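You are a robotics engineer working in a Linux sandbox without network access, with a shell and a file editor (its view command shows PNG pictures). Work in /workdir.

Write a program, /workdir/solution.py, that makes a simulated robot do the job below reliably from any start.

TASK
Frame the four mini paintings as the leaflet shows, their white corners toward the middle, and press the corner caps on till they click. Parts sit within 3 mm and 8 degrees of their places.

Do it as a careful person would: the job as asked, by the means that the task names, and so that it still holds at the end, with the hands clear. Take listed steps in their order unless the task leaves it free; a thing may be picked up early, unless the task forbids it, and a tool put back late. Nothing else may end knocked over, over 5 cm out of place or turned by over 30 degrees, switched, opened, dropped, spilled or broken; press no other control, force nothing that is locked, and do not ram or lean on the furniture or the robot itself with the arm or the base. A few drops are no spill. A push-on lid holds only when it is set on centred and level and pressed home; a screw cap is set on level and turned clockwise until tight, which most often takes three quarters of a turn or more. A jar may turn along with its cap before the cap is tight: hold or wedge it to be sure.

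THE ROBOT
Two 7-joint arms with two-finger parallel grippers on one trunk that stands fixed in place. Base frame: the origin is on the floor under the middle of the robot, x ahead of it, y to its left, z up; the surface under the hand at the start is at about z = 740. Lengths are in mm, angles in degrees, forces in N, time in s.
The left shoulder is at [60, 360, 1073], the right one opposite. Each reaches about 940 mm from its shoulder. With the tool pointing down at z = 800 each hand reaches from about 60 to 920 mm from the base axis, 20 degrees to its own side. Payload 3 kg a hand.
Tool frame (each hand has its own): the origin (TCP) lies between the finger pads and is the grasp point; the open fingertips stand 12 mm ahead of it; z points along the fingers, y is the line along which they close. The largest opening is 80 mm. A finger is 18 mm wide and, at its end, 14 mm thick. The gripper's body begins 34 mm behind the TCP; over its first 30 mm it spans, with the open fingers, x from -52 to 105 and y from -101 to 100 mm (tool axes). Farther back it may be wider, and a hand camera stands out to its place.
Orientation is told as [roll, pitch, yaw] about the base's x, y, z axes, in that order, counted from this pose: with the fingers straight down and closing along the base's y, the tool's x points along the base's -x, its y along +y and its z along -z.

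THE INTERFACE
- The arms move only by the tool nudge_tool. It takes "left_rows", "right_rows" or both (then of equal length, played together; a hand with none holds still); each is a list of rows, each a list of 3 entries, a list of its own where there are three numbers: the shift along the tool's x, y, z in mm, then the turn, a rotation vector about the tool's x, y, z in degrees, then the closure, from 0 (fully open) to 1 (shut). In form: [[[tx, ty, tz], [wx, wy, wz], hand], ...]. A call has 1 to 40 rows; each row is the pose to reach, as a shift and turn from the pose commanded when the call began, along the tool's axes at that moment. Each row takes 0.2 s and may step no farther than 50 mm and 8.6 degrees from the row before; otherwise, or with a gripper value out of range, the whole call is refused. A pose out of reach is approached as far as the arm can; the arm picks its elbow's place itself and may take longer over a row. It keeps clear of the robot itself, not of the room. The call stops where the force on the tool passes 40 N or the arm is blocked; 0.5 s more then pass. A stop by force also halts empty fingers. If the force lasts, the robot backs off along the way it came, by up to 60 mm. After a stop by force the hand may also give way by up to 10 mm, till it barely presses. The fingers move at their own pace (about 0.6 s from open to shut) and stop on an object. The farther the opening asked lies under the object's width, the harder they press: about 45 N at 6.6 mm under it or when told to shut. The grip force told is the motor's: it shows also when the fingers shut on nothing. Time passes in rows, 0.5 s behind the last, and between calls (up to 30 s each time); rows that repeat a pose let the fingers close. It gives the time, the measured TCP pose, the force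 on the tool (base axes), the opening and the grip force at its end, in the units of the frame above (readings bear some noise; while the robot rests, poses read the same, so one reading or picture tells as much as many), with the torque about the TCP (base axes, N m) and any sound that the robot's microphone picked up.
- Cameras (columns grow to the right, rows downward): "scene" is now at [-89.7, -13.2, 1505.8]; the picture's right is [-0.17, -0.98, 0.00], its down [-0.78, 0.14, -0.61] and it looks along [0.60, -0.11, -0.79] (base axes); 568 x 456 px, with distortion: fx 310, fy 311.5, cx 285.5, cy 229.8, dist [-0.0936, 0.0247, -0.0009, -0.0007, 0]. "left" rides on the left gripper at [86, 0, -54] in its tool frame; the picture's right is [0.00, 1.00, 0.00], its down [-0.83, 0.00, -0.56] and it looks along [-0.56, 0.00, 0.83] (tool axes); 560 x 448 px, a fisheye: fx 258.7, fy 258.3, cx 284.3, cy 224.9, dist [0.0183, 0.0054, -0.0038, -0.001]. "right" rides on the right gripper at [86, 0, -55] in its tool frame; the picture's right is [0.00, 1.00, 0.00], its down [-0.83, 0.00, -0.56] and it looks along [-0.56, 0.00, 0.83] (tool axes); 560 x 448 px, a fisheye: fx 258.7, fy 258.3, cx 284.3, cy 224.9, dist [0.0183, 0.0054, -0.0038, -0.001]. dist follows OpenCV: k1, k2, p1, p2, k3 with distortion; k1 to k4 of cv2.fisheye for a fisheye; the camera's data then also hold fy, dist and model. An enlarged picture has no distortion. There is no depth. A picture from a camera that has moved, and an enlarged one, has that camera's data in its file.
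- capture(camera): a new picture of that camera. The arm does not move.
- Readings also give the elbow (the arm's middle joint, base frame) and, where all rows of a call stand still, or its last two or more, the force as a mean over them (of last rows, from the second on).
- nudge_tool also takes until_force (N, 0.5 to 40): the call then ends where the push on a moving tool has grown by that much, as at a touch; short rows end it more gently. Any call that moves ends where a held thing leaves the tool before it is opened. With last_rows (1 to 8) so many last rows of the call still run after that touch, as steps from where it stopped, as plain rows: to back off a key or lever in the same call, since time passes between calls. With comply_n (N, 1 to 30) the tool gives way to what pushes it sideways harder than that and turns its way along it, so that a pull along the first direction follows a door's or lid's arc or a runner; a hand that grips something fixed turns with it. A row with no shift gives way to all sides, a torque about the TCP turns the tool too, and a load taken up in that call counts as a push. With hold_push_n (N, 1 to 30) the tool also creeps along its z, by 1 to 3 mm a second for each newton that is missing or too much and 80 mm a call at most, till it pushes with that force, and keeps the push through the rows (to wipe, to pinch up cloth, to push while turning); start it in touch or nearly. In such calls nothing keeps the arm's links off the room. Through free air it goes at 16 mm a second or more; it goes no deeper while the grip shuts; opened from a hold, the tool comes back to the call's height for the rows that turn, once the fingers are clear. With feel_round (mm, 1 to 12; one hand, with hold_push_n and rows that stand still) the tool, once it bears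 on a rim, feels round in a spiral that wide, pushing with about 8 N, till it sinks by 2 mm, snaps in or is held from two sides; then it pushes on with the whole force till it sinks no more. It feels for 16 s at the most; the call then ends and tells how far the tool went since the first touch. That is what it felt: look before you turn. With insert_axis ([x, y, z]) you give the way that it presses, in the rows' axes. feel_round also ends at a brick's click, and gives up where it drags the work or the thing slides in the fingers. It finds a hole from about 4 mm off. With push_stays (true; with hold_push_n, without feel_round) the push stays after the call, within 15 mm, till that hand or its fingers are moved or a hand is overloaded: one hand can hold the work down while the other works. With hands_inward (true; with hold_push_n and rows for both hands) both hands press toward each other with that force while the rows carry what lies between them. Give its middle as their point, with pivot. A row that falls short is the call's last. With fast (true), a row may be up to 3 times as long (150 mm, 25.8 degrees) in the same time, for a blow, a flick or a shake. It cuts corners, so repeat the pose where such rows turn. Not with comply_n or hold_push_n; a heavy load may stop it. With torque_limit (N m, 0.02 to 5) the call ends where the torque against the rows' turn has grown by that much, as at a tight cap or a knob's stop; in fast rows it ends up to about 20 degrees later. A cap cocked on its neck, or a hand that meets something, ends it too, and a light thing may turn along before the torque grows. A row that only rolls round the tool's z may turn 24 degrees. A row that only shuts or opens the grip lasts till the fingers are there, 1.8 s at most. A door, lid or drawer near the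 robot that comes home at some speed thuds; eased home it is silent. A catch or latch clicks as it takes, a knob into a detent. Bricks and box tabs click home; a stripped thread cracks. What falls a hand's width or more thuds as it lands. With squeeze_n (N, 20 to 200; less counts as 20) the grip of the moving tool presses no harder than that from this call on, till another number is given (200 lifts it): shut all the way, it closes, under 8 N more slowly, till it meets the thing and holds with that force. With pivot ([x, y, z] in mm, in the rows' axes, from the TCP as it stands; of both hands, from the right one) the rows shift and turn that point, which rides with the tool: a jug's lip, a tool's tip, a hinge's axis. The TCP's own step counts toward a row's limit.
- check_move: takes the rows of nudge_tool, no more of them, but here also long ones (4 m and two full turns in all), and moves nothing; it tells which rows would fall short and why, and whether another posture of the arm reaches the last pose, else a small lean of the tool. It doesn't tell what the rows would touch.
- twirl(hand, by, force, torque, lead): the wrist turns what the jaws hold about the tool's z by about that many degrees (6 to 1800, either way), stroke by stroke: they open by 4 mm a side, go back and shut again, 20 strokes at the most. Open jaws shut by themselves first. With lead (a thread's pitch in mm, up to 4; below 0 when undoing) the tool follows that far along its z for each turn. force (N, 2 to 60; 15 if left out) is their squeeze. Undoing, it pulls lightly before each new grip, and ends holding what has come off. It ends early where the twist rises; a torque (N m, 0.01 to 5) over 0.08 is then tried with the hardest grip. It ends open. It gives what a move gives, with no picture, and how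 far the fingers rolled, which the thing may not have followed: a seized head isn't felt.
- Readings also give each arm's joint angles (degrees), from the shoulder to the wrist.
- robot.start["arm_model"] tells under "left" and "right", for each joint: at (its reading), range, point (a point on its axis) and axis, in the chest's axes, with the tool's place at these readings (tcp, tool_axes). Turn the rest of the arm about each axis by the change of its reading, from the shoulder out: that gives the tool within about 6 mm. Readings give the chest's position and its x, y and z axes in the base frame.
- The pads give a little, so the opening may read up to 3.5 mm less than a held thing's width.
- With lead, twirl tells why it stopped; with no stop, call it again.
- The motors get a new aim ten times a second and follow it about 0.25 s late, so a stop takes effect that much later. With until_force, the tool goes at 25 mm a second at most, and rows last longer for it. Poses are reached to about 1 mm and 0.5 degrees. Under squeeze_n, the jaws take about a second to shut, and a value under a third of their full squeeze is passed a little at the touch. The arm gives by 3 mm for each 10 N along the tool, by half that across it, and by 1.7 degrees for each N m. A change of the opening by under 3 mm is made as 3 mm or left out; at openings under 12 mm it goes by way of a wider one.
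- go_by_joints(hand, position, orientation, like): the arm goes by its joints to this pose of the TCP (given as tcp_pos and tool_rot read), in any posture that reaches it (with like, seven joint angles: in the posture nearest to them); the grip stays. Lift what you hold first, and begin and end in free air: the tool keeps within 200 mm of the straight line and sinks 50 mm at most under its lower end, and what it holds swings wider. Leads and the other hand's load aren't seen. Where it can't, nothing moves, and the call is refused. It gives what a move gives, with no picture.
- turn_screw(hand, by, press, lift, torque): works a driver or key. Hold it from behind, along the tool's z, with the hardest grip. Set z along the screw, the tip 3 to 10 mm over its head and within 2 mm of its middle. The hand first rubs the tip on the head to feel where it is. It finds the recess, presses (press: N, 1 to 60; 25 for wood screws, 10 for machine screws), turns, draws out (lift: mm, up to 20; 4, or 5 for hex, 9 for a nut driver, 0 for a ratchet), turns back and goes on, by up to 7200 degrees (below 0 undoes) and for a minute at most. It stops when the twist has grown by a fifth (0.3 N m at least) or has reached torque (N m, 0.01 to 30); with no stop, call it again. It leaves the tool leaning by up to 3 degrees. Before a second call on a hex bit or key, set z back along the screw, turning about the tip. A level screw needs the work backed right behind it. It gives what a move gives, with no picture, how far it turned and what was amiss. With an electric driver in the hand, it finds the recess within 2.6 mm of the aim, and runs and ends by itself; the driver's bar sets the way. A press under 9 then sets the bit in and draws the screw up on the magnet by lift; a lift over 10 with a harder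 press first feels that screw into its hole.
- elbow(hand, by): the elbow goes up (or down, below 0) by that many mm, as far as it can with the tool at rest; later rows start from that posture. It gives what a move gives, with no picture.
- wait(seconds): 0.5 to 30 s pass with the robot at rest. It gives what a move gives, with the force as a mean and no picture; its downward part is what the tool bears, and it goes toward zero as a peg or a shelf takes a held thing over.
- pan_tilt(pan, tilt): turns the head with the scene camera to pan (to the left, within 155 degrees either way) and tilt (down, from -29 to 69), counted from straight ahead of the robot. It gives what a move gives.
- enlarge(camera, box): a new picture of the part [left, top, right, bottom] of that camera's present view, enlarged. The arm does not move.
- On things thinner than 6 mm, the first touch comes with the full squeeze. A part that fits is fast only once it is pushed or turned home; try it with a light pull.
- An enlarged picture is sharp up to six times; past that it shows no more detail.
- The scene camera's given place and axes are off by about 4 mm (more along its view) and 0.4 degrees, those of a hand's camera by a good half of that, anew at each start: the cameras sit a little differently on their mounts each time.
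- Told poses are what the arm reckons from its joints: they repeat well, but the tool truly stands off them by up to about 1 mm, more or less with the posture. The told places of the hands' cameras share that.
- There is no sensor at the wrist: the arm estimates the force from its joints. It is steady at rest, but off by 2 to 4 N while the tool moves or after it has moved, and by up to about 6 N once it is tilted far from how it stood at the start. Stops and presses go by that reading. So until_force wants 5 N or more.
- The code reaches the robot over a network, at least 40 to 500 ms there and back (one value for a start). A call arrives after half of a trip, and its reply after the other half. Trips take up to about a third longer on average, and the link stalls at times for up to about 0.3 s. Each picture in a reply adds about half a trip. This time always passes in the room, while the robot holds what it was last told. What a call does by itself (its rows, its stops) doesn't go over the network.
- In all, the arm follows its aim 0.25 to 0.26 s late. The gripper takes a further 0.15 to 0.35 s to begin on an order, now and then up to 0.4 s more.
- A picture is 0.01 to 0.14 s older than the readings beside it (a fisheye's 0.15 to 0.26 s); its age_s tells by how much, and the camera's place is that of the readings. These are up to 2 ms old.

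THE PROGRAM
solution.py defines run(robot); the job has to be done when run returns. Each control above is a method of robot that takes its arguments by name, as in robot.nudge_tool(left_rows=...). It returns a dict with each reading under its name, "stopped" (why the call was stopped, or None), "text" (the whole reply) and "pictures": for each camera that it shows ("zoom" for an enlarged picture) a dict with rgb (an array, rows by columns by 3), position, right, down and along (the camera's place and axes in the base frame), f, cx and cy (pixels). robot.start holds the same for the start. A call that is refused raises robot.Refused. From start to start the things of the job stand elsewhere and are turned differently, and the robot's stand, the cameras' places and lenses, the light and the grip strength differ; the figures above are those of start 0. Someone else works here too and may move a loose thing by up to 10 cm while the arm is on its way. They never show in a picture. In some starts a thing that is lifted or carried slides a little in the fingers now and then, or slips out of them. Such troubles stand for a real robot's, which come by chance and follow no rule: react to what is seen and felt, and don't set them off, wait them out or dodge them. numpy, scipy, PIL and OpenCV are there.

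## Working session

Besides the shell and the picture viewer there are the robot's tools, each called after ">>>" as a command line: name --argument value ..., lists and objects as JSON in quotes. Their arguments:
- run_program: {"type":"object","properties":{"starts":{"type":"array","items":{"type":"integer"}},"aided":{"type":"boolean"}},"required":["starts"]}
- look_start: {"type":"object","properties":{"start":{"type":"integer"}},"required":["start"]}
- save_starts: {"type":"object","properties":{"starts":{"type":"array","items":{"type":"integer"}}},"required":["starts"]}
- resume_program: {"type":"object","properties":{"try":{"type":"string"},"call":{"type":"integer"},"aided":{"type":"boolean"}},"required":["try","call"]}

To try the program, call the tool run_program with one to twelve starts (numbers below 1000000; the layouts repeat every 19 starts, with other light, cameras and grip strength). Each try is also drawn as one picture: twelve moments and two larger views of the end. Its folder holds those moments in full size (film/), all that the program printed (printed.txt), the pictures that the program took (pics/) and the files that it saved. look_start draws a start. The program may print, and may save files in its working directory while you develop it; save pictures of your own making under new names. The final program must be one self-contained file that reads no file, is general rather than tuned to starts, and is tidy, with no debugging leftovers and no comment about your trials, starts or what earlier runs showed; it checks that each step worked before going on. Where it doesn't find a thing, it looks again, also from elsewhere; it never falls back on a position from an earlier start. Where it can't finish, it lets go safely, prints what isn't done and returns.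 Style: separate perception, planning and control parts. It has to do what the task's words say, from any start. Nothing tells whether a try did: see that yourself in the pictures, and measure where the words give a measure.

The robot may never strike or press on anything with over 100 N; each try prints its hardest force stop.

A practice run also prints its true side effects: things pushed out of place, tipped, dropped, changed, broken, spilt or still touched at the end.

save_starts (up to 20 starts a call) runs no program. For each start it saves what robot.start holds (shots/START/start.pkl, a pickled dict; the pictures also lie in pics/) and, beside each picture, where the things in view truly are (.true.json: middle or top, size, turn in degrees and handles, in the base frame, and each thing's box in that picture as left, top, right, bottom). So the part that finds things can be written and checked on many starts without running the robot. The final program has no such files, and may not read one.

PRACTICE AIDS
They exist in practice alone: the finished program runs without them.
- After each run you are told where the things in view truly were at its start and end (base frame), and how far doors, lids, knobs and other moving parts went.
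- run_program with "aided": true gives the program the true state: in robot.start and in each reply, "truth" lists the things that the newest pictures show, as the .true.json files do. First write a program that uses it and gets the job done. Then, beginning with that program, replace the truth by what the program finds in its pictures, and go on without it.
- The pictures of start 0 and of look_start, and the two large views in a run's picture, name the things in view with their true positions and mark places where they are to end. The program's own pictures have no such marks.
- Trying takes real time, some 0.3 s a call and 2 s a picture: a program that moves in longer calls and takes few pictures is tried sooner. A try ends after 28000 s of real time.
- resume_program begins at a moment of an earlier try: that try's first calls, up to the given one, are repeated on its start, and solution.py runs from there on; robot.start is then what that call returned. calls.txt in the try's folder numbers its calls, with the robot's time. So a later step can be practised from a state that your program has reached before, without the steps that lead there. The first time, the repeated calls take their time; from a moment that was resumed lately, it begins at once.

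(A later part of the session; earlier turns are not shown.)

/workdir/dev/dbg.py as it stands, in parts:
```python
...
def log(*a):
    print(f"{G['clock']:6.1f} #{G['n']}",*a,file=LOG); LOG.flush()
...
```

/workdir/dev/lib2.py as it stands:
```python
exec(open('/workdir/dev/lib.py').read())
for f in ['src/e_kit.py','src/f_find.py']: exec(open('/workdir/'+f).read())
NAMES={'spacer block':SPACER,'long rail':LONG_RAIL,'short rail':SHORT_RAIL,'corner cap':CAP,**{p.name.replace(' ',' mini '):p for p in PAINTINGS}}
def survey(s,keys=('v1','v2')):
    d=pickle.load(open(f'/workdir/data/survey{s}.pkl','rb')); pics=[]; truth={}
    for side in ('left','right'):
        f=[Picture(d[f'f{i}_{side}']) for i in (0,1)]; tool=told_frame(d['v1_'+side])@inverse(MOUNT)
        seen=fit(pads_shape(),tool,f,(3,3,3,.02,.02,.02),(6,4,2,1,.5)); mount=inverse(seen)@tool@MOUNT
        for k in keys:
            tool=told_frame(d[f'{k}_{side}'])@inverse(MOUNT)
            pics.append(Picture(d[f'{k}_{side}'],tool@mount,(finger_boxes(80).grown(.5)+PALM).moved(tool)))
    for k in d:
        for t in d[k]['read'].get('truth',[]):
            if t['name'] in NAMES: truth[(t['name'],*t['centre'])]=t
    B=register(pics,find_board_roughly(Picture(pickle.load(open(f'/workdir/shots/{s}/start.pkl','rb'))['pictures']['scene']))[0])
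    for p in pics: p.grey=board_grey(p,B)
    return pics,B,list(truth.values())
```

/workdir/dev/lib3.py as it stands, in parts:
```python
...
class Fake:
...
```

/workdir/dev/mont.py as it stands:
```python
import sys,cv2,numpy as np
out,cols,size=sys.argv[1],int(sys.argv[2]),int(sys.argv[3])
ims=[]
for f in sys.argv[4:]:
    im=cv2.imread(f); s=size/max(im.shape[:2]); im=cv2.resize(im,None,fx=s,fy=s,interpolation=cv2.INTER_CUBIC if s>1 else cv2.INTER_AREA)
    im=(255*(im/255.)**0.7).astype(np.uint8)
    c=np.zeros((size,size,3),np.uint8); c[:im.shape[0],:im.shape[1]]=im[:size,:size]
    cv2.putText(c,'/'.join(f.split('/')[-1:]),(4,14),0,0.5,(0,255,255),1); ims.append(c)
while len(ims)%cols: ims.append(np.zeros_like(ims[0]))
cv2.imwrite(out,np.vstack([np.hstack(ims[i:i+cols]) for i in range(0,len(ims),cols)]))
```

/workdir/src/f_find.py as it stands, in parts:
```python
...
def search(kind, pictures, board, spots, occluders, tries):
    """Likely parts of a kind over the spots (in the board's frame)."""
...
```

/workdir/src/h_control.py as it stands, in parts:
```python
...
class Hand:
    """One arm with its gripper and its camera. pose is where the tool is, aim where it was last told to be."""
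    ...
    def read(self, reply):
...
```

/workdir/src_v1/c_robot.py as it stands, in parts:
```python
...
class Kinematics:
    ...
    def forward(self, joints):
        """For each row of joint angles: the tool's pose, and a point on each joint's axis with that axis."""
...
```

```bash
cd /workdir; grep -v "^ *[0-9.]* #[0-9]*       " runs/009_start8/log.txt | cut -c1-220 | tail -12; for s in 3 14; do echo == $s; grep -n "SETBACK\|check:\|DRAG\|HANDOVER\|SETDOWN\|sinkrail F\|sink F\|SURVEY\|SEARCH\|stopped" runs/009_start$s/log.txt | cut -c1-200; done
```

```text
 462.8 #401   first NONE
 463.9 #404   anchor [-0.   0.3  0.4]
 463.9 #405   examine 0.87 [ -32.1 -375.9  -12.6] y2 t90 moved [-0.1 -0.2 -0.5] d0405_ex.jpg | true short rail d[1.3 0.1 0.2] y-178.0 t90
 463.9 #405   first NONE
 463.9 #405 SETBACK no good hold ['do', 'assemble', 'advance', 'fetch']
 466.3 #407 FETCH short rail [ -32.1 -375.9  -12.6] y2 t90
 466.3 #407   first NONE
 467.5 #410   anchor [ 0.  -0.3 -0.2]
 467.5 #411   examine 0.87 [ -32.4 -376.   -12.5] y2 t90 moved [-0.2 -0.1  0. ] d0411_ex.jpg | true short rail d[ 1.1 -0.3  0.1] y-178.0 t90
 467.5 #411   first NONE
 467.5 #411 SETBACK no good hold ['do', 'assemble', 'advance', 'fetch']
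 473.0 #415 END cpu 68
== 3
1:   0.0 #0 SURVEY (300,)
44:  79.5 #48 SETDOWN
46:  86.4 #51       r n 6 to [360.2 -75.3 775.5] err [ 0.3 -0.1  2.3] 0.1 F [1.9, 0.7, -0.9] gap 13.8 q [ 32  40  24 117 -41  84  -5] {'until_force': 6} stopped in row 6 (right hand): TOUCH ["stopped 
69: 111.5 #72       r n 5 to [466.2 -35.  780.1] err [ 0.7 -0.1 15.9] 0.1 F [-1.8, -0.6, 1.0] gap 31.4 q [  6  29  29 131 -32  27 -29] {'until_force': 7} stopped in row 3 (right hand): TOUCH ["stopped
70: 114.3 #73       r n 3 to [466.9 -35.1 796. ] err [ -0.1   0.1 -11.3] 0.3 F [-1.5, -1.2, 1.3] gap 31.4 q [  7  31  28 130 -33  26 -28] {'hold_push_n': 10, 'feel_round': 3} stopped in row 3 (right h
96: 140.1 #95       r n 5 to [ 467.  -121.4  780.1] err [ 0.1  1.  15.4] 0.1 F [-0.2, -0.2, 0.7] gap 31.6 q [  2  24  27 136 -38  33 -28] {'until_force': 7} stopped in row 3 (right hand): TOUCH ["stop
97: 155.4 #96       r n 3 to [ 467.1 -120.4  795.5] err [ -0.8  -1.8 -11.3] 0.7 F [1.0, -0.8, 0.8] gap 31.6 q [  3  26  25 136 -40  31 -26] {'hold_push_n': 10, 'feel_round': 3} stopped in row 3 (right
125: 184.2 #120       r n 5 to [ 534.8 -124.4  779.2] err [0.4 0.5 5.1] 0.1 F [-0.9, -0.5, 1.8] gap 31.4 q [ -2  31  26 128 -31  27 -41] {'until_force': 7} stopped in row 5 (right hand): TOUCH ["stopp
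154: 215.7 #145       r n 5 to [533.9 -36.1 786.7] err [ 0.  -0.1  5.2] 0.1 F [-0.8, -0.3, 0.1] gap 51.2 q [   9   35   24  119  -26   32 -128] {'until_force': 7} stopped in row 5 (right hand): TOUCH 
182: 245.7 #169       r n 5 to [466.6 -36.6 783.3] err [0.5 0.2 4.9] 0.4 F [-0.9, -1.0, 1.6] gap 69.5 q [ 41  26  -2 132   4  22  36] {'until_force': 7} stopped in row 5 (right hand): TOUCH ["stopped 
210: 273.3 #193       r n 5 to [ 534.5 -124.5  783.5] err [0.2 0.5 5. ] 0.2 F [-1.0, -0.8, 1.7] gap 49.4 q [ 13  28  12 130 -14  24 -54] {'until_force': 7} stopped in row 5 (right hand): TOUCH ["stopp
238: 304.4 #217       r n 5 to [534.1 -36.4 784.3] err [0.4 0.2 4.6] 0.1 F [-1.1, -0.1, 1.6] gap 49.4 q [ 16  33  17 120 -20  29 -42] {'until_force': 7} stopped in row 5 (right hand): TOUCH ["stopped 
264: 329.4 #239       r n 5 to [ 468.6 -123.6  786.7] err [ 0.2 -0.4  4.7] 0.2 F [0.0, 0.2, 0.9] gap 69.5 q [ 20  22   9 136   3  30  26] {'until_force': 7} stopped in row 5 (right hand): TOUCH ["stop
293: 362.1 #264       l n 5 to [412.1 -63.2 802.3] err [ 2.7  0.4 -0.1] 0.1 F [1.3, -2.1, 0.8] gap 17.4 q [ 29  29  19 126 -20  28 -26] {'until_force': 6} stopped in row 5 (left hand): TOUCH ["stopped
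294: 363.9 #265       l n 5 to [414.8 -62.8 783.7] err [0.2 0.1 4.7] 0.0 F [1.5, -1.5, 1.6] gap 17.4 q [ 30  31  18 125 -22  26 -25] {'until_force': 8} stopped in row 5 (left hand): TOUCH ["stopped in
309: 374.1 #276 DRAG
313: 379.6 #280       l n 4 to [406.4 300.2 770.8] err [0.1 0.4 5.4] 0.2 F [-0.3, -0.6, 0.6] gap 0.0 q [  8  14   1 162  -4   4   6] {'until_force': 6} stopped in row 4 (left hand): TOUCH ["stopped in
314: 381.5 #281       l n 15 to [406.5 328.6 776.2] err [ -0.5 -23.4   0.2] 0.2 F [-1.4, -0.2, 5.6] gap 10.0 q [  7  14   1 163  -3   4   6] {'hold_push_n': 8} stopped in row 7 (left hand): the force 
322: 386.6 #287 SEARCH NEAR
328: 389.1 #291 SETBACK the part is not where it was ['assemble', 'advance', 'fetch', 'inspect']
339: 395.1 #299 DRAG
343: 400.6 #303       l n 4 to [406.9 300.7 771.1] err [-0.4  1.   5.4] 0.3 F [-0.3, -1.1, 4.1] gap 0.0 q [  8  14   1 162  -5   4   8] {'until_force': 6} stopped in row 4 (left hand): TOUCH ['stops s
344: 403.1 #304       l n 15 to [406.5 329.7 776.5] err [ -0.2 -16.8  -0. ] 0.2 F [1.5, -2.6, 0.8] gap 0.0 q [  5  14   2 163  -5   4   6] {'hold_push_n': 8} stopped in row 10 (left hand): the force o
352: 408.1 #310 SEARCH NEAR
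358: 410.6 #314 SETBACK the part is not where it was ['assemble', 'advance', 'fetch', 'inspect']
372: 423.3 #326       l n 6 to [375.  305.4 765. ] err [-0.4  0.2  6.6] 0.2 F [0.2, -0.9, 3.6] gap 22.0 q [  4  12   5 162  -1  16   4] {'until_force': 8} stopped in row 6 (left hand): TOUCH ['stops s
373: 423.3 #326 SETBACK the jaws did not get the part ['assemble', 'advance', 'fetch', 'take']
388: 435.7 #339       l n 6 to [392.  303.7 761.8] err [ 0.5  0.3 10. ] 0.2 F [0.7, -1.3, 1.6] gap 19.0 q [  4  14   4 159  -2  17   5] {'until_force': 8} stopped in row 5 (left hand): TOUCH ['stops s
389: 435.7 #339 SETBACK the jaws did not get the part ['assemble', 'advance', 'fetch', 'take']
401: 442.2 #348 DRAG
405: 447.8 #352       l n 4 to [407.8 302.  770.9] err [0.3 0.3 5.2] 0.2 F [-0.7, -2.4, 2.3] gap 0.0 q [  5  14   2 162  -6   4   8] {'until_force': 6} stopped in row 4 (left hand): TOUCH ['stops so f
414: 456.5 #359 SEARCH NEAR
417: 456.5 #360 SETBACK the part is not where it was ['assemble', 'advance', 'fetch', 'inspect']
442: 482.5 #382       l n 5 to [585.2 -83.1 784.5] err [0.4 0.1 4.3] 0.2 F [-3.6, -0.1, 3.2] gap 17.4 q [ 27  52  19  84 -27  56 -33] {'until_force': 8} stopped in row 5 (left hand): TOUCH ['stops so 
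474: 517.9 #411       r n 5 to [ 501.2 -185.   783.8] err [ 0.9 -0.1  4.8] 0.1 F [-2.0, 2.4, 0.1] gap 17.3 q [ 18  22   3 141  -4  17  25] {'until_force': 8} stopped in row 5 (right hand): TOUCH ['sto
498: 541.5 #432       r n 3 to [501.9  25.  802.7] err [-0.  -0.1  4.4] 0.2 F [0.1, -0.7, 0.2] gap 17.3 q [ 30  33  10 113   1  42  38] {'until_force': 7} stopped in row 3 (right hand): TOUCH ['stops 
499: 549.8 #433       r n 3 to [501.9  24.9 807.1] err [  1.1  -1.5 -18.9] 0.5 F [-0.2, -0.9, -0.5] gap 17.3 q [ 30  36  10 113   1  40  38] {'hold_push_n': 10, 'feel_round': 3} stopped in row 3 (righ
502: 552.8 #435       r n 2 to [503.   24.9 784.2] err [0.  0.1 4.1] 0.0 F [-1.7, -4.2, 2.3] gap 17.3 q [ 30  36  10 112   1  40  38] {'until_force': 8} stopped in row 2 (right hand): TOUCH ['stops so
529: 579.2 #458       r n 4 to [417.3  24.6 801.5] err [ 0.8 -0.3  5.3] 0.1 F [-2.0, -0.5, 1.6] gap 13.9 q [ 36  24  10 131  -8  25  52] {'until_force': 7} stopped in row 4 (right hand): TOUCH ['stops
531: 580.8 #459       r n 4 to [418.1  24.3 792.8] err [ 0.2  0.2 10.6] 0.3 F [-1.0, -0.8, 1.6] gap 13.9 q [ 37  25   9 131  -8  25  53] {'until_force': 20} stopped in row 4 (right hand): TOUCH ['hear
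560: 614.9 #485       l n 4 to [ 416.  -185.5  802.2] err [0.6 0.1 5.3] 0.2 F [0.3, -0.2, 0.8] gap 14.0 q [ 37  43  22  98 -25  48 -18] {'until_force': 7} stopped in row 4 (left hand): TOUCH ['stops s
562: 616.5 #486       l n 4 to [ 416.6 -185.4  793.5] err [-0.7  0.  12.9] 0.1 F [-1.6, -1.0, 1.4] gap 14.0 q [ 37  43  22  98 -25  47 -18] {'until_force': 20} stopped in row 4 (left hand): TOUCH ['he
577: 633.4 #498 SEARCH NEAR
580: 633.4 #499 SETBACK the part is not where it was ['assemble', 'advance', 'fetch', 'inspect']
598: 655.9 #513 SETDOWN
600: 663.4 #516       l n 7 to [488.  110.6 769.4] err [ 0.3 -0.5  3.6] 0.2 F [-1.7, -0.1, 1.1] gap 14.2 q [ 30  26  -1 139 -11  11  40] {'until_force': 6} stopped in row 7 (left hand): TOUCH ['stops 
623: 695.1 #535 SETDOWN
625: 701.8 #538       l n 6 to [354.5  76.1 773.6] err [-0.  -0.2  1.4] 0.1 F [1.4, 3.6, 2.7] gap 14.2 q [ 37  28  23 142 -86  66 -13] {'until_force': 6} stopped in row 6 (left hand): TOUCH ['stops so
644: 721.9 #553 SETDOWN
646: 728.2 #556       l n 6 to [354.2  77.  772.9] err [0.1 0.5 1.3] 0.2 F [2.7, 3.5, 2.0] gap 13.8 q [ 38  28  23 142 -86  66 -14] {'until_force': 6} stopped in row 6 (left hand): TOUCH ['stops so fa
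670: 756.0 #577       l n 4 to [ 584.7 -185.9  800. ] err [-0.4 -0.   6.2] 0.4 F [0.5, -0.3, 1.8] gap 14.3 q [ 39  62  13  61 -14  63  -8] {'until_force': 7} stopped in row 4 (left hand): TOUCH ['stop
672: 757.7 #578       l n 4 to [ 584.3 -185.9  792.2] err [ 0.4 -0.2 11.4] 0.1 F [-0.7, -0.3, 2.0] gap 14.3 q [ 39  62  13  61 -14  63  -8] {'until_force': 20} stopped in row 4 (left hand): TOUCH ['he
701: 791.8 #604       r n 4 to [585.   24.5 801.6] err [ 0.  -0.1  4.9] 0.3 F [-0.2, 0.5, 1.5] gap 14.0 q [27 41 10 99 -8 46 11] {'until_force': 7} stopped in row 4 (right hand): TOUCH ['stops so far:
703: 793.5 #605       r n 4 to [585.   24.4 792.5] err [ 1.1  0.4 11.3] 0.2 F [0.0, -0.4, 1.5] gap 14.0 q [28 42 10 99 -8 45 11] {'until_force': 20} stopped in row 4 (right hand): TOUCH ['heard: snap'
== 14
1:   0.0 #0 SURVEY (300,)
44:  78.2 #49 SETDOWN
46:  83.9 #52       r n 6 to [461.  -72.7 771.7] err [0.7 0.9 1.5] 0.4 F [-1.1, -0.9, 1.5] gap 13.9 q [ 46  26 -10 141 -14   6  51] {'until_force': 6} stopped in row 6 (right hand): TOUCH ["stopped in
68: 103.3 #72       r n 5 to [416.1  75.7 782.5] err [0.9 0.4 4.5] 0.3 F [-3.2, 1.7, 1.8] gap 51.4 q [ 48  31   2 123  -3  27  53] {'until_force': 7} stopped in row 5 (right hand): TOUCH ["stopped in 
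94: 128.8 #94       r n 5 to [416.  155.4 779.5] err [ 0.5  0.1 15.4] 0.6 F [-2.1, 1.0, 0.7] gap 31.6 q [ 37  39  18 109 -19  35 -22] {'until_force': 7} stopped in row 3 (right hand): TOUCH ["stopped 
99: 150.0 #97 SETBACK the arm fell short ['advance', 'deliver', 'fit_in', 'rise', 'go']
122: 168.0 #118       r n 5 to [415.7 173.4 779.6] err [ 0.  -0.1 15.6] 0.3 F [-1.0, 0.8, -0.8] gap 31.8 q [ 39  41  18 105 -20  37 -21] {'until_force': 7} stopped in row 3 (right hand): TOUCH ["stopp
123: 181.6 #119       r n 3 to [415.7 173.3 795.2] err [  1.1  -0.6 -10.9] 0.6 F [-1.0, 0.9, 1.7] gap 31.8 q [ 39  42  18 105 -20  36 -21] {'hold_push_n': 10, 'feel_round': 3} stopped in row 3 (right 
151: 204.9 #143       r n 5 to [484.4 162.9 778.6] err [ 0.6  0.5 16.2] 0.1 F [-1.7, 1.4, -1.0] gap 31.4 q [ 35  46  18  96 -20  42 -27] {'until_force': 7} stopped in row 3 (right hand): TOUCH ["stopp
156: 226.1 #146 SETBACK the arm fell short ['advance', 'deliver', 'fit_in', 'rise', 'go']
176: 243.8 #164       r n 5 to [484.4 163.5 778.6] err [0.6 0.3 4.2] 0.2 F [-2.2, -0.1, 1.4] gap 51.4 q [48 45  3 96 -3 39 53] {'until_force': 7} stopped in row 5 (right hand): TOUCH ["stopped in row 
204: 268.5 #188       r n 5 to [485.6  75.6 779.1] err [ 0.6 -0.1  4.6] 0.2 F [-2.2, 0.8, 0.5] gap 51.4 q [ 39  39   6 107   5  42  40] {'until_force': 7} stopped in row 5 (right hand): TOUCH ["stoppe
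229: 290.3 #209       r n 5 to [416.1  75.7 785.6] err [-0.4  0.8 14.4] 0.3 F [-0.3, -0.5, -0.5] gap 49.6 q [ 32  30  18 124 -18  28 -26] {'until_force': 7} stopped in row 3 (right hand): TOUCH ["stop
230: 306.2 #210       r n 3 to [415.7  76.5 800. ] err [  0.4   2.2 -10.4] 0.9 F [-1.7, -1.3, 1.1] gap 49.6 q [ 32  32  17 122 -19  28 -26] {'hold_push_n': 10, 'feel_round': 3} stopped in row 3 (right
258: 329.9 #234       r n 5 to [417.6 175.6 786.1] err [-0.2  0.   4.5] 0.3 F [-0.4, 1.6, 1.8] gap 49.6 q [ 34  41  21 111 -16  24 -26] {'until_force': 7} stopped in row 5 (right hand): TOUCH ["stoppe
286: 362.1 #259       l n 5 to [481.5  75.7 784.9] err [ 0.6 -0.1  5.1] 0.0 F [0.7, 0.5, 1.0] gap 69.4 q [  10   26   19  135  -50   17 -106] {'until_force': 7} stopped in row 5 (left hand): TOUCH ["s
313: 391.9 #283       r n 5 to [485.6 163.4 783.4] err [ 0.2 -0.4  5.1] 0.2 F [-0.7, 0.4, 0.5] gap 69.4 q [47 45  4 96 -4 40 53] {'until_force': 7} stopped in row 5 (right hand): TOUCH ["stopped in ro
344: 425.7 #310       l n 5 to [361.3 136.1 802. ] err [ 2.6 -0.1 -0. ] 0.1 F [1.2, 0.5, 0.5] gap 17.4 q [  2  13  31 153 -37  25 -22] {'until_force': 6} stopped in row 5 (left hand): TOUCH ["stopped 
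345: 427.3 #311       l n 5 to [363.9 136.  783.6] err [0.2 0.3 5. ] 0.1 F [0.9, 0.6, -0.2] gap 17.4 q [  4  16  28 152 -42  24 -19] {'until_force': 8} stopped in row 5 (left hand): TOUCH ["stopped in
351: 430.4 #315 SURVEY (250,)
394: 502.4 #365       l n 5 to [536.4 134.7 802. ] err [-1.9 -0.1  0.3] 0.1 F [-0.1, -0.4, -0.3] gap 17.4 q [ -2  29  28 126 -37  38 -36] {'until_force': 6} stopped in row 5 (left hand): TOUCH ["stopp
395: 504.2 #366       l n 5 to [534.5 134.6 783.6] err [0.3 0.1 3.7] 0.3 F [-0.2, 0.3, 1.4] gap 17.4 q [ -1  31  26 126 -39  37 -34] {'until_force': 8} stopped in row 5 (left hand): TOUCH ["stopped in
424: 532.2 #392       r n 5 to [450.4  10.9 802.6] err [-0.1  3.8  0.1] 0.1 F [-1.8, 1.2, -0.3] gap 17.4 q [ 40  26   3 128  -4  26  47] {'until_force': 6} stopped in row 5 (right hand): TOUCH ["stopp
425: 534.0 #393       r n 5 to [450.3  14.7 783.9] err [0.9 0.5 4.5] 0.3 F [-1.5, 1.6, 1.1] gap 17.4 q [ 40  28   3 128  -5  24  48] {'until_force': 8} stopped in row 5 (right hand): TOUCH ["stopped i
453: 560.1 #418       r n 3 to [450.3 225.5 802. ] err [0.2 0.8 5.7] 0.2 F [0.0, 0.0, 0.9] gap 17.4 q [  35   51   26   87  -26   48 -110] {'until_force': 7} stopped in row 3 (right hand): TOUCH ["sto
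454: 565.9 #419       r n 3 to [450.5 226.3 807.7] err [-0.4 -0.8 -9.9] 3.2 F [-2.4, -1.6, 1.3] gap 17.2 q [  37   51   24   88  -29   46 -107] {'hold_push_n': 10, 'feel_round': 3} stopped in row 3 (r
457: 568.6 #421       r n 4 to [450.1 227.4 783.5] err [ 0.   0.4 14.4] 0.1 F [-2.0, -5.1, 0.0] gap 17.4 q [  37   51   24   87  -29   47 -108] {'until_force': 8} stopped in row 3 (right hand): TOUCH 
459: 572.5 #422   sinkrail False [-0.1  3.7 10.3]
461: 574.1 #423 SETBACK the arm fell short ['advance', 'deliver', 'fit_in', 'rise', 'go']
470: 586.9 #432       r n 3 to [448.8 222.7 801.1] err [0.5 0.  3.9] 0.3 F [0.4, 1.3, 3.3] gap 17.4 q [63 46 -7 91  3 41 56] {'until_force': 7} stopped in row 3 (right hand): TOUCH ["stopped in row 3 
471: 590.1 #433       r n 3 to [449.3 222.7 805. ] err [  0.1   1.5 -11.4] 0.4 F [-2.0, 1.2, 2.1] gap 17.2 q [63 48 -7 90  2 41 56] {'hold_push_n': 10, 'feel_round': 3} stopped in row 3 (right hand): 
473: 591.8 #434       r n 5 to [449.4 227.7 793.6] err [ 0.  -2.6 -0.1] 0.1 F [-1.4, 1.0, 1.1] gap 17.2 q [63 48 -7 90  2 41 57] {'until_force': 6} stopped in row 5 (right hand): TOUCH ["stopped in ro
474: 593.0 #435       r n 3 to [449.4 225.1 782.6] err [0.5 0.2 9.2] 0.1 F [-1.1, 0.7, 0.3] gap 17.2 q [63 48 -7 90  2 40 57] {'until_force': 8} stopped in row 3 (right hand): TOUCH ["stopped in row 3
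479: 600.9 #438 SETBACK the arm fell short ['advance', 'deliver', 'fit_in', 'rise', 'go']
502: 617.2 #458       r n 5 to [423.9 225.5 783.2] err [0.7 0.3 4.3] 0.1 F [-0.3, -3.5, 2.2] gap 17.4 q [62 47 -4 92  4 41 56] {'until_force': 8} stopped in row 5 (right hand): TOUCH ["stopped in row 
524: 638.8 #475 SETDOWN
527: 648.8 #479       r n 6 to [ 521.6 -140.9  774. ] err [-0.   0.1  1.3] 0.1 F [1.1, 1.1, 2.0] gap 13.7 q [  10   32   10  121   19   45 -146] {'until_force': 6} stopped in row 6 (right hand): TOUCH
546: 669.6 #494 SETDOWN
548: 675.6 #497       r n 6 to [ 548.7 -137.2  773.4] err [ 0.6 -0.1  1.2] 0.2 F [3.2, 2.1, 4.0] gap 13.9 q [ 27  58 -12  76  23 101   8] {'until_force': 6} stopped in row 6 (right hand): TOUCH ["stop
574: 700.7 #520       r n 4 to [536.5  16.7 799.3] err [ 0.6 -0.  13.7] 0.1 F [-0.5, -0.5, 0.8] gap 14.3 q [ 54  34 -16 113  16  35  27] {'until_force': 7} stopped in row 2 (right hand): TOUCH ["stopp
575: 703.6 #521       r n 3 to [537.1  16.7 813. ] err [-1.5  0.5 -6.5] 0.4 F [-1.6, -0.2, 2.6] gap 14.3 q [ 54  35 -16 114  17  34  27] {'hold_push_n': 10, 'feel_round': 3} stopped in row 3 (right ha
577: 705.2 #522       r n 4 to [535.6  17.2 792.5] err [ 0.6 -0.5 10.9] 0.0 F [-0.7, -0.4, 0.0] gap 14.3 q [ 54  35 -16 114  17  34  27] {'until_force': 20} stopped in row 4 (right hand): TOUCH ['hear
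598: 732.3 #538 SETDOWN
601: 741.0 #542       r n 6 to [ 444.6 -174.9  774.3] err [0.5 0.3 1.4] 0.2 F [1.3, 1.7, 0.7] gap 13.9 q [  51   24  -28  140   65   41 -154] {'until_force': 6} stopped in row 6 (right hand): TOUCH ["
621: 760.4 #558 SETDOWN
623: 766.6 #561       r n 6 to [ 444.8 -173.5  772.8] err [0.1 0.2 1.4] 0.2 F [-0.2, 0.4, 2.1] gap 14.1 q [  29   22   -6  141   56   33 -149] {'until_force': 6} stopped in row 6 (right hand): TOUCH [
648: 791.2 #583       r n 4 to [364.3  16.7 800.8] err [ 1.  -0.2 11.9] 0.2 F [1.6, 1.2, -2.9] gap 13.9 q [  54   18   -3  140    2   21 -130] {'until_force': 7} stopped in row 3 (right hand): TOUCH [
649: 794.0 #584       r n 3 to [365.3  16.5 812.7] err [-0.1  0.2 -6.2] 0.7 F [-0.3, 1.1, 0.0] gap 13.9 q [  54   20   -3  140    1   21 -130] {'hold_push_n': 10, 'feel_round': 3} stopped in row 3 (ri
674: 826.7 #604 SETDOWN
676: 834.4 #607       l n 6 to [ 439.9 -157.8  772.5] err [0.4 0.2 1.3] 0.3 F [1.1, 0.4, 1.7] gap 14.1 q [ 52  40   4 112  40  15 -74] {'until_force': 6} stopped in row 6 (left hand): TOUCH ["stopped 
682: 843.2 #611 SETBACK the arm fell short ['travel', 'park', '<genexpr>', 'follow_route', 'go']
705: 866.7 #632       r n 4 to [362.1 224.8 798.3] err [-0.1  0.1 14.6] 0.2 F [-1.4, 1.6, 0.9] gap 13.9 q [  52   40   11  102  -12   39 -110] {'until_force': 7} stopped in row 3 (right hand): TOUCH [
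706: 873.0 #633       r n 3 to [362.  224.9 812.9] err [ 1.  -0.2 -7. ] 1.0 F [0.4, 0.7, 2.6] gap 13.9 q [  52   41   11  101  -12   39 -109] {'hold_push_n': 10, 'feel_round': 3} stopped in row 3 (rig
708: 874.6 #634       r n 4 to [363.  224.7 791.9] err [ 1.3 -0.3 11.4] 0.1 F [1.6, -0.4, 1.5] gap 13.9 q [  52   41   12  101  -12   39 -109] {'until_force': 20} stopped in row 4 (right hand): TOUCH 
729: 892.8 #650 SETDOWN
731: 899.6 #653       r n 6 to [ 521.9 -134.3  772. ] err [ 0.3 -0.3  1.2] 0.2 F [2.3, 2.9, 4.4] gap 14.3 q [27 50 -8 91 20 89  9] {'until_force': 6} stopped in row 6 (right hand): TOUCH ["stopped in 
757: 925.6 #676       r n 4 to [536.3 224.4 798.9] err [ 0.3  0.5 13. ] 0.0 F [-1.4, 0.6, -0.5] gap 14.1 q [56 56 -8 70  8 54 47] {'until_force': 7} stopped in row 3 (right hand): TOUCH ["stopped in r
758: 928.5 #677       r n 3 to [536.6 224.9 811.9] err [-1.1 -0.3 -5.7] 0.4 F [-2.5, 0.4, 1.4] gap 14.1 q [56 57 -8 71  8 53 47] {'hold_push_n': 10, 'feel_round': 3} stopped in row 3 (right hand): it 
760: 930.0 #678       r n 4 to [535.5 224.6 792.2] err [ 0.  -0.1 11.3] 0.1 F [-1.4, -0.4, 0.9] gap 14.1 q [56 57 -8 71  8 52 47] {'until_force': 20} stopped in row 4 (right hand): TOUCH ['heard: snap
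765: 938.4 #683       r n 22 to [ 450.  -390.  1075.8] err [ 44.7  46.9 -26.9] 3.4 F [0.8, 0.0, 0.7] gap 27.2 q [ 22 -19 -20 141  -6  57  34]  stopped in row 20 (right hand): the arm was blocked (fore
766: 938.4 #683 SETBACK stopped in row 20 (right hand): the arm was blocked (forearm on something outside); the commanded pose is now the measured one ['withdraw', 'park', '<genexpr>', 'follow_route',
768: 940.7 #686       r n 9 to [ 450.  -390.  1075.8] err [ 31.6  32.5 -19.1] 18.6 F [-1.0, 0.9, -1.2] gap 27.2 q [ 22 -23 -21 143  -8  58  25]  stopped in row 5 (right hand): the arm was blocked (for
769: 940.7 #686 SETBACK stopped in row 5 (right hand): the arm was blocked (forearm on something outside); the commanded pose is now the measured one ['withdraw', 'park', '<genexpr>', 'follow_route', 
```

```bash
cd /workdir; cat > dev/lg.py <<'EOF'
import sys,re,glob
run=sys.argv[1]; f=glob.glob(f'/workdir/runs/{run}*/log.txt')[0]
L=open(f).read().split('\n')
def short(l):
    l=re.sub(r"stopped in row (\d+) \((left|right) hand\): ",r"S\1 ",l)
    l=re.sub(r"; the commanded pose is now the measured one","",l)
    m=re.search(r" \[['\"].*$",l)
    if m and ' n ' in l and 'SETBACK' not in l:
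        ex=m.group(0); l=l[:m.start()]
        h=re.findall(r"heard: [^'\"]*",ex); l+=' '+' '.join(h)
    l=re.sub(r"\{'until_force': (\d+)\}",r"uf\1",l); l=re.sub(r" +"," ",l); l=l.replace('[ ','[').replace(' ]',']')
    l=re.sub(r"d\d{4}_\w+\.jpg","",l)
    return l[:int(W)]
W=230
if len(sys.argv)>2 and sys.argv[2].isdigit():
    a,b=int(sys.argv[2]),int(sys.argv[3])
    for l in L:
        m=re.match(r"\s*[\d.]+ #(\d+)",l)
        if m and a<=int(m.group(1))<=b: print(short(l))
else:
    pat=sys.argv[2] if len(sys.argv)>2 else 'SETBACK|check:|DRAG|HANDOVER|sinkrail F|sink F|SURVEY|SEARCH|PRESS|CRASH|NONE|END|REFUSED|blocked|passed|heard: [^s]'
    for l in L:
        s=short(l)
        if re.search(pat,s): print(s[:170])
EOF
python3 dev/lg.py 009_start14 90 99; echo; python3 dev/lg.py 009_start14 680 700; python3 dev/lg.py 009_start14 608 613
```

```text
 124.2 #90 grip 0.83 slid [-0.2 0. -0.4] [0.3 0.3 -0.1] | true spacer block d[0.1 0.6 0.1] y90.0 t0
 124.2 #90 sight board [0.7 0.1 1.] target [0.2 -0.2 1.] sup 0.72 
 125.5 #91 r n 2 to [416. 155.4 798.5] err [0. 0.8 0.5] 0.3 F [-2.5, -0.2, 0.8] gap 31.6 q [38 38 18 109 -20 36 -22] 
 126.5 #92 r n 2 to [416. 155.4 798.5] err [0.1 0.6 0.5] 0.3 F [-2.5, -0.2, 0.8] gap 31.6 q [38 38 18 109 -19 36 -22] 
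 127.5 #93 r n 2 to [416. 155.4 798.5] err [0.3 0.4 0.4] 0.5 F [-2.2, 0.2, -0.7] gap 31.6 q [37 39 19 109 -19 36 -22] 
 128.8 #94 r n 5 to [416. 155.4 779.5] err [0.5 0.1 15.4] 0.6 F [-2.1, 1.0, 0.7] gap 31.6 q [37 39 18 109 -19 35 -22] uf7 S3 TOUCH 
 146.5 #95 r n 3 to [416.5 155.5 794.9] err [-1.4 0.8 -11.2] 1.4 F [-1.1, 3.3, 6.7] gap 31.6 q [38 40 18 108 -20 35 -22] {'hold_push_n': 10, 'feel_round': 3} 
 146.5 #95 sink True [-0.9 0.9 0.2]
 148.2 #96 r n 1 to [415.1 156.3 783.7] err [0. 0.1 -0.1] 0.1 F [-0.8, 1.4, -0.2] gap 43.7 q [38 40 18 108 -20 35 -23] 
 150.0 #97 r n 6 to [415.1 156.3 843.7] err [0.2 -2.3 -4.2] 1.0 F [0.6, 0.9, 0.7] gap 43.7 q [36 34 20 110 -18 40 -24] 
 150.0 #97 SETBACK the arm fell short ['advance', 'deliver', 'fit_in', 'rise', 'go']
 150.8 #98 r n 1 to [415.3 154. 839.5] err [-0.1 0.2 0.] 0.1 F [0.6, 0.9, 0.7] gap 43.7 q [36 34 20 110 -18 40 -23] 
 150.8 #98 FETCH spacer [-35.6 44.6 19.1] y91 t0
 150.8 #98 first r c1.0 p0 r0 w32/52 g[8.5 0. 8.] fit [-34. 44. 19.] y90 t0

 932.8 #680 r n 6 to [535.4 224.6 863.5] err [0.2 0.1 -0.4] 0.0 F [2.0, -1.1, 0.6] gap 27.2 q [56 51 -8 72 7 57 47] 
 932.8 #681 seated 0.76 [-0.4 -0.1 -0.2] [-0.1 -0.2 -0.]  | true corner cap d[2. -0.6 -2.8] y-101.0 t0
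 932.8 #681 PLACED cap [84. 104. 39.7] y0 t0
 938.4 #683 r n 22 to [450. -390. 1075.8] err [44.7 46.9 -26.9] 3.4 F [0.8, 0.0, 0.7] gap 27.2 q [22 -19 -20 141 -6 57 34] S20 the arm was blocked (forearm on something outside) 
 938.4 #683 SETBACK S20 the arm was blocked (forearm on something outside) ['withdraw', 'park', '<genexpr>', 'follow_route', 'go']
 939.2 #684 r n 1 to [494.7 -343.1 1048.9] err [0. 0.2 0.] 0.1 F [0.8, -0.1, 0.7] gap 27.2 q [22 -19 -20 141 -6 57 34] 
 940.7 #686 r n 9 to [450. -390. 1075.8] err [31.6 32.5 -19.1] 18.6 F [-1.0, 0.9, -1.2] gap 27.2 q [22 -23 -21 143 -8 58 25] S5 the arm was blocked (forearm on something outside) 
 940.7 #686 SETBACK S5 the arm was blocked (forearm on something outside) ['withdraw', 'park', '<genexpr>', 'follow_route', 'go']
 941.5 #687 r n 1 to [481.6 -357.5 1056.7] err [-0.1 0.3 -0.1] 0.1 F [-1.2, 0.8, -1.2] gap 27.2 q [22 -23 -21 143 -8 58 25] 
 941.5 #687 END cpu 119
 835.6 #608 l n 1 to [440.3 -157.6 773.8] err [-0.1 0. -0.1] 0.0 F [1.0, 0.8, 1.3] gap 27.2 q [52 40 4 112 40 15 -74] 
 837.4 #609 l n 6 to [440.3 -157.6 818.8] err [0.1 0.1 -0.3] 0.0 F [1.2, -0.2, -1.5] gap 27.2 q [53 34 1 115 38 18 -70] 
 837.4 #609 FETCH cap [-9.7 -287.9 7.5] y90 t90
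 837.4 #609 first r c11.9 p-10 r0 w15/35 g[8.6 0. 4.6] down [-10. -320. 9.3] y-60 t25
 843.2 #611 l n 25 to [450. 630.6 1076.5] err [-5.9 -0.2 1.1] 0.4 F [0.0, 0.4, -0.4] gap 27.2 q [4 -17 -37 133 -12 62 -56] 
 843.2 #611 SETBACK the arm fell short ['travel', 'park', '<genexpr>', 'follow_route', 'go']
 844.0 #612 l n 1 to [444.1 630.4 1077.6] err [0.1 -0.3 0.] 0.0 F [0.0, 0.3, -0.4] gap 27.2 q [4 -17 -37 133 -12 62 -56] 
 844.0 #612 FETCH cap [-173. 201.8 6.7] y-0 t0
 844.0 #612 first r c1.8 p0 r0 w15/35 g[-0. 0. 7.7] fit [-84. 104. 39.8] y-0 t0
```

View /workdir/runs/009_start14/film.png

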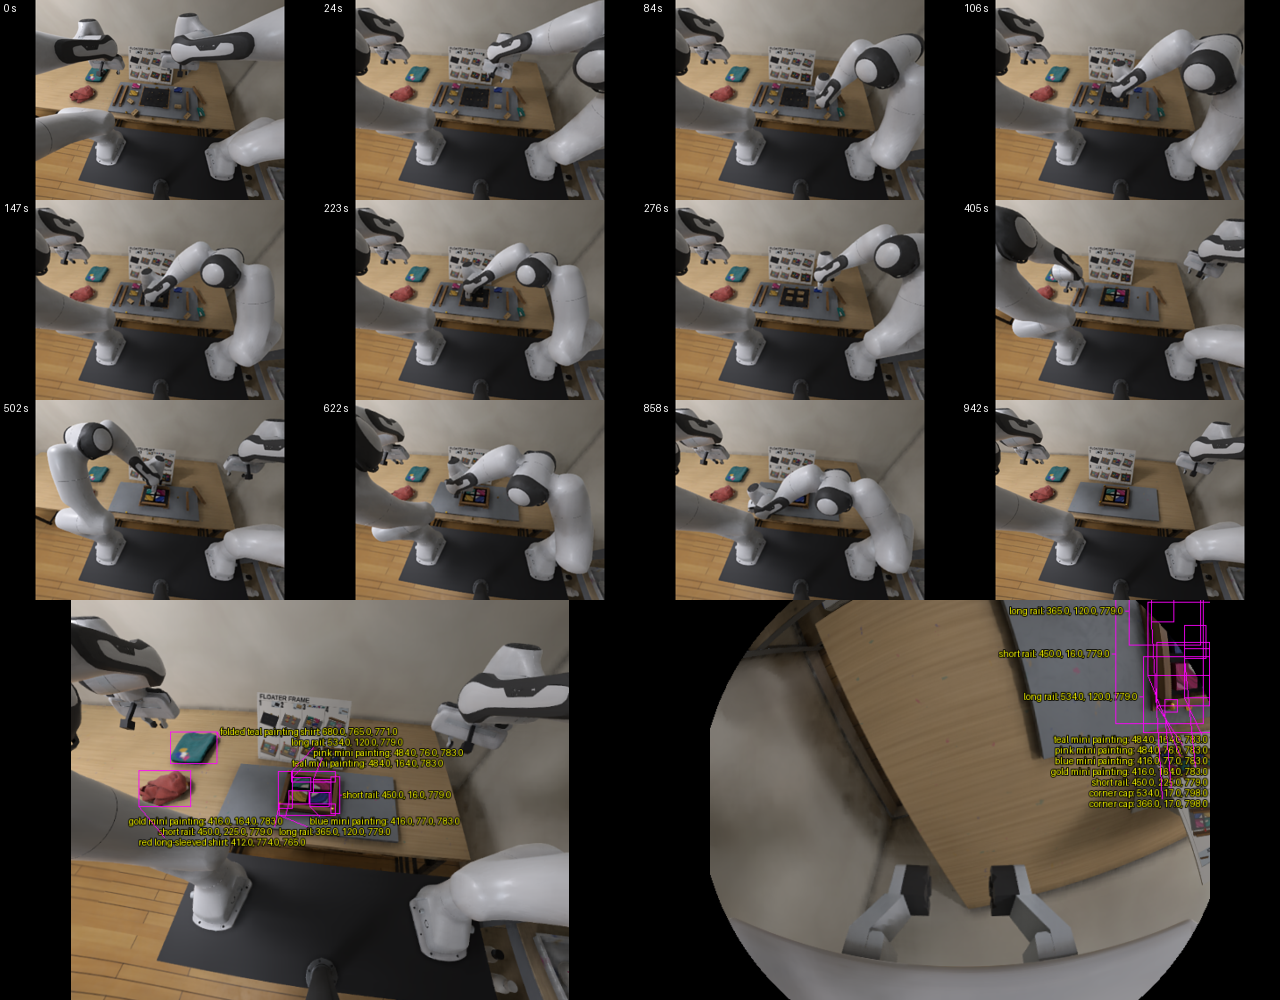

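```bash
cd /workdir; cat dev/lib3.py | head -40; cat > /tmp/t.py <<'EOF'
exec(open('/workdir/dev/lib4.py').read())
np.set_printoptions(suppress=True,precision=0,linewidth=200)
h=Hand(Fake(14),'right')
for q in ([22,-19,-20,141,-6,57,34],[22,-23,-21,143,-8,58,25],h.joints):
    t,p,l=h.kinematics.forward(np.array([q],float)); print(t[0,:3,3]); print(p[0].tolist().__repr__()[:0],p[0].round().tolist())
EOF
OMP_NUM_THREADS=1 python3 /tmp/t.py; head -30 all_truth.txt | cut -c1-200; ls runs/009_start14 | head -30; tail -5 runs/009_start14/printed.txt
```

```text
exec(open('/workdir/dev/lib2.py').read())
for f in ['g_plan','h_control','i_job']: exec(open(f'/workdir/src/{f}.py').read())
class Fake:
    def __init__(s,n): s.start=pickle.load(open(f'/workdir/shots/{n}/start.pkl','rb'))
[ 496. -348. 1051.]
 [[60.0, -360.0, 1073.0], [60.0, -360.0, 1073.0], [-35.0, -399.0, 1372.0], [43.0, -397.0, 1397.0], [409.0, -362.0, 1257.0], [409.0, -362.0, 1257.0], [496.0, -350.0, 1151.0]]
[ 482. -358. 1060.]
 [[60.0, -360.0, 1073.0], [60.0, -360.0, 1073.0], [-54.0, -406.0, 1364.0], [22.0, -407.0, 1394.0], [392.0, -373.0, 1266.0], [392.0, -373.0, 1266.0], [481.0, -360.0, 1160.0]]
[ 409.  -34. 1084.]
 [[60.0, -360.0, 1073.0], [60.0, -360.0, 1073.0], [5.0, -402.0, 1381.0], [64.0, -347.0, 1399.0], [343.0, -93.0, 1291.0], [343.0, -93.0, 1291.0], [409.0, -34.0, 1184.0]]
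START 0 [537.6, 196.9, 1096.4] [0.0, 0.0, 0.0] [475.2, -240.6, 1074.7] [0.0, 0.0, 0.1] [-10.0, 52.5] [-0.0, -0.0, 1072.9]
    blue mini painting [496.0, -461.0, 757.0] [70.0, 50.0, 16.0] 179.0 24 [740.0, 775.0] {}
    corner cap [329.0, -193.0, 765.0] [15.0, 15.0, 14.0] 81.0 0 [758.0, 771.0] {}
    corner cap [330.0, -61.0, 765.0] [15.0, 15.0, 14.0] -80.0 0 [758.0, 771.0] {}
    corner cap [457.0, 287.0, 747.0] [15.0, 15.0, 14.0] -4.0 88 [737.0, 758.0] {}
    corner cap [653.0, -149.0, 747.0] [15.0, 15.0, 14.0] -91.0 88 [738.0, 757.0] {}
    gold mini painting [515.0, 110.0, 766.0] [70.0, 50.0, 16.0] -90.0 0 [758.0, 774.0] {}
    long rail [485.0, 190.0, 770.0] [226.0, 18.0, 24.0] 0.0 0 [758.0, 782.0] {}
    long rail [485.0, 245.0, 770.0] [226.0, 18.0, 24.0] 0.0 0 [758.0, 782.0] {}
    pink mini painting [600.0, 110.0, 766.0] [70.0, 50.0, 16.0] 90.0 0 [758.0, 774.0] {}
    short rail [485.0, -405.0, 770.0] [186.0, 18.0, 24.0] 0.0 0 [758.0, 782.0] {}
    short rail [485.0, -350.0, 770.0] [186.0, 18.0, 24.0] 0.0 0 [758.0, 782.0] {}
    spacer block [342.0, -362.0, 768.0] [52.0, 32.0, 20.0] -161.0 0 [758.0, 778.0] {}
    spacer block [356.0, -295.0, 768.0] [52.0, 32.0, 20.0] -42.0 0 [758.0, 778.0] {}
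    spacer block [375.0, 83.0, 768.0] [52.0, 32.0, 20.0] 149.0 0 [758.0, 778.0] {}
    spacer block [438.0, 110.0, 768.0] [52.0, 32.0, 20.0] -87.0 0 [758.0, 778.0] {}
    teal mini painting [607.0, -267.0, 766.0] [70.0, 50.0, 16.0] -24.0 0 [758.0, 774.0] {}
START 1 [422.7, 369.0, 1004.4] [0.0, 0.0, 0.0] [480.1, -69.5, 996.9] [0.0, 0.0, 0.0] [12.6, 54.8] [-0.1, -0.1, 1073.0]
    blue mini painting [600.0, -120.0, 766.0] [70.0, 50.0, 16.0] -90.0 0 [758.0, 774.0] {}
    corner cap [326.0, -33.0, 765.0] [15.0, 15.0, 14.0] -64.0 0 [758.0, 771.0] {}
    corner cap [327.0, -220.0, 765.0] [15.0, 15.0, 14.0] -108.0 0 [758.0, 771.0] {}
    corner cap [335.0, 335.0, 765.0] [15.0, 15.0, 14.0] 90.0 0 [758.0, 771.0] {}
    corner cap [374.0, -59.0, 765.0] [15.0, 15.0, 14.0] -125.0 0 [758.0, 771.0] {}
    gold mini painting [515.0, 260.0, 766.0] [70.0, 50.0, 16.0] -90.0 0 [758.0, 774.0] {}
    long rail [393.0, 440.0, 768.0] [226.0, 18.0, 24.0] -33.0 14 [740.0, 796.0] {}
    long rail [485.0, 340.0, 770.0] [226.0, 18.0, 24.0] 0.0 0 [758.0, 782.0] {}
    pink mini painting [600.0, 260.0, 766.0] [70.0, 50.0, 16.0] 90.0 0 [758.0, 774.0] {}
    short rail [485.0, -200.0, 770.0] [186.0, 18.0, 24.0] 0.0 0 [758.0, 782.0] {}
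    short rail [509.0, -321.0, 749.0] [186.0, 18.0, 24.0] -11.0 90 [740.0, 758.0] {}
    spacer block [333.0, 269.0, 768.0] [52.0, 32.0, 20.0] -92.0 0 [758.0, 778.0] {}
calls.txt
d0040_ex.jpg
d0043_ex.jpg
d0058_ex.jpg
d0061_ex.jpg
d0070_sight.jpg
d0075_seat.jpg
d0079_ex.jpg
d0082_ex.jpg
d0090_sight.jpg
d0102_ex.jpg
d0105_ex.jpg
d0114_sight.jpg
d0122_seat.jpg
d0126_ex.jpg
d0129_ex.jpg
d0139_sight.jpg
d0151_ex.jpg
d0154_ex.jpg
d0162_sight.jpg
d0167_seat.jpg
d0171_ex.jpg
d0174_ex.jpg
d0184_sight.jpg
d0191_seat.jpg
d0195_ex.jpg
d0198_ex.jpg
d0207_sight.jpg
d0213_seat.jpg
d0217_ex.jpg
placed 16 setbacks 7 clock 941.5
```

```bash
cd /workdir; grep -n "#68[2-7]" runs/009_start14/log.txt | cut -c1-700; tail -8 runs/009_start14/calls.txt | cut -c1-300; grep -h " r n .*to \[ *450\. *-390" runs/009_start14/log.txt | cut -c1-170
```

```text
765: 938.4 #683       r n 22 to [ 450.  -390.  1075.8] err [ 44.7  46.9 -26.9] 3.4 F [0.8, 0.0, 0.7] gap 27.2 q [ 22 -19 -20 141  -6  57  34]  stopped in row 20 (right hand): the arm was blocked (forearm on something outside) ['the right forearm leant on something, up to 44 N', 'stops so far: 1', 'stopped in row 20 (right hand): the arm was blocked (forearm on something outside); the commanded pose is now the measured one']
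766: 938.4 #683 SETBACK stopped in row 20 (right hand): the arm was blocked (forearm on something outside); the commanded pose is now the measured one ['withdraw', 'park', '<genexpr>', 'follow_route', 'go']
767: 939.2 #684       r n 1 to [ 494.7 -343.1 1048.9] err [0.  0.2 0. ] 0.1 F [0.8, -0.1, 0.7] gap 27.2 q [ 22 -19 -20 141  -6  57  34]   ['stops so far: 1']
768: 940.7 #686       r n 9 to [ 450.  -390.  1075.8] err [ 31.6  32.5 -19.1] 18.6 F [-1.0, 0.9, -1.2] gap 27.2 q [ 22 -23 -21 143  -8  58  25]  stopped in row 5 (right hand): the arm was blocked (forearm on something outside) ['the right forearm leant on something, up to 26 N', 'stops so far: 2', 'stopped in row 5 (right hand): the arm was blocked (forearm on something outside); the commanded pose is now the measured one']
769: 940.7 #686 SETBACK stopped in row 5 (right hand): the arm was blocked (forearm on something outside); the commanded pose is now the measured one ['withdraw', 'park', '<genexpr>', 'follow_route', 'go']
770: 941.5 #687       r n 1 to [ 481.6 -357.5 1056.7] err [-0.1  0.3 -0.1] 0.1 F [-1.2, 0.8, -1.2] gap 27.2 q [ 22 -23 -21 143  -8  58  25]   ['the right forearm leant on something, up to 10 N', 'stops so far: 2']
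771: 941.5 #687 END cpu 119
680 932.8 s nudge_tool
681 932.9 s enlarge
682 933.1 s check_move
683 938.4 s nudge_tool
684 939.2 s nudge_tool
685 939.3 s check_move
686 940.7 s nudge_tool
687 941.5 s nudge_tool
 399.9 #288       r n 20 to [ 450.  -390.9 1077.3] err [-2.3  0.4 -0.2] 0.1 F [-3.3, 1.1, -1.7] gap 73.5 q [ 14 -30 -17 146  -9  63  33]   
 938.4 #683       r n 22 to [ 450.  -390.  1075.8] err [ 44.7  46.9 -26.9] 3.4 F [0.8, 0.0, 0.7] gap 27.2 q [ 22 -19 -20 141  -6  57  34]  stopped in row 20 (right hand):
 940.7 #686       r n 9 to [ 450.  -390.  1075.8] err [ 31.6  32.5 -19.1] 18.6 F [-1.0, 0.9, -1.2] gap 27.2 q [ 22 -23 -21 143  -8  58  25]  stopped in row 5 (right hand)
```

```bash
cd /workdir; ls runs/009_start14/film; python3 dev/mont.py v/m.png 2 640 runs/009_start14/film/$(ls runs/009_start14/film | sed -n 8p) runs/009_start14/film/$(ls runs/009_start14/film | sed -n 12p); python3 - <<'EOF'
import pickle,numpy as np
exec(open('/workdir/dev/truth.py').read()) if False else None
EOF
cat dev/truth.py | head -30; ls runs
```

```text
00_0s.png
01_24s.png
02_84s.png
03_106s.png
04_147s.png
05_223s.png
06_276s.png
07_405s.png
08_502s.png
09_622s.png
10_858s.png
11_942s.png
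002_start0
003_start0
004_start0
004_start1
004_start2
004_start3
004_start4
004_start5
004_start6
004_start7
004_start8
004_start9
005_start10
005_start11
005_start12
005_start13
005_start14
005_start15
005_start16
005_start17
005_start18
006_start17
006_start23
006_start36
006_start4
007_start1
007_start14
007_start6
008_start17
009_start10
009_start14
009_start3
009_start8cat: dev/truth.py: No such file or directory
```

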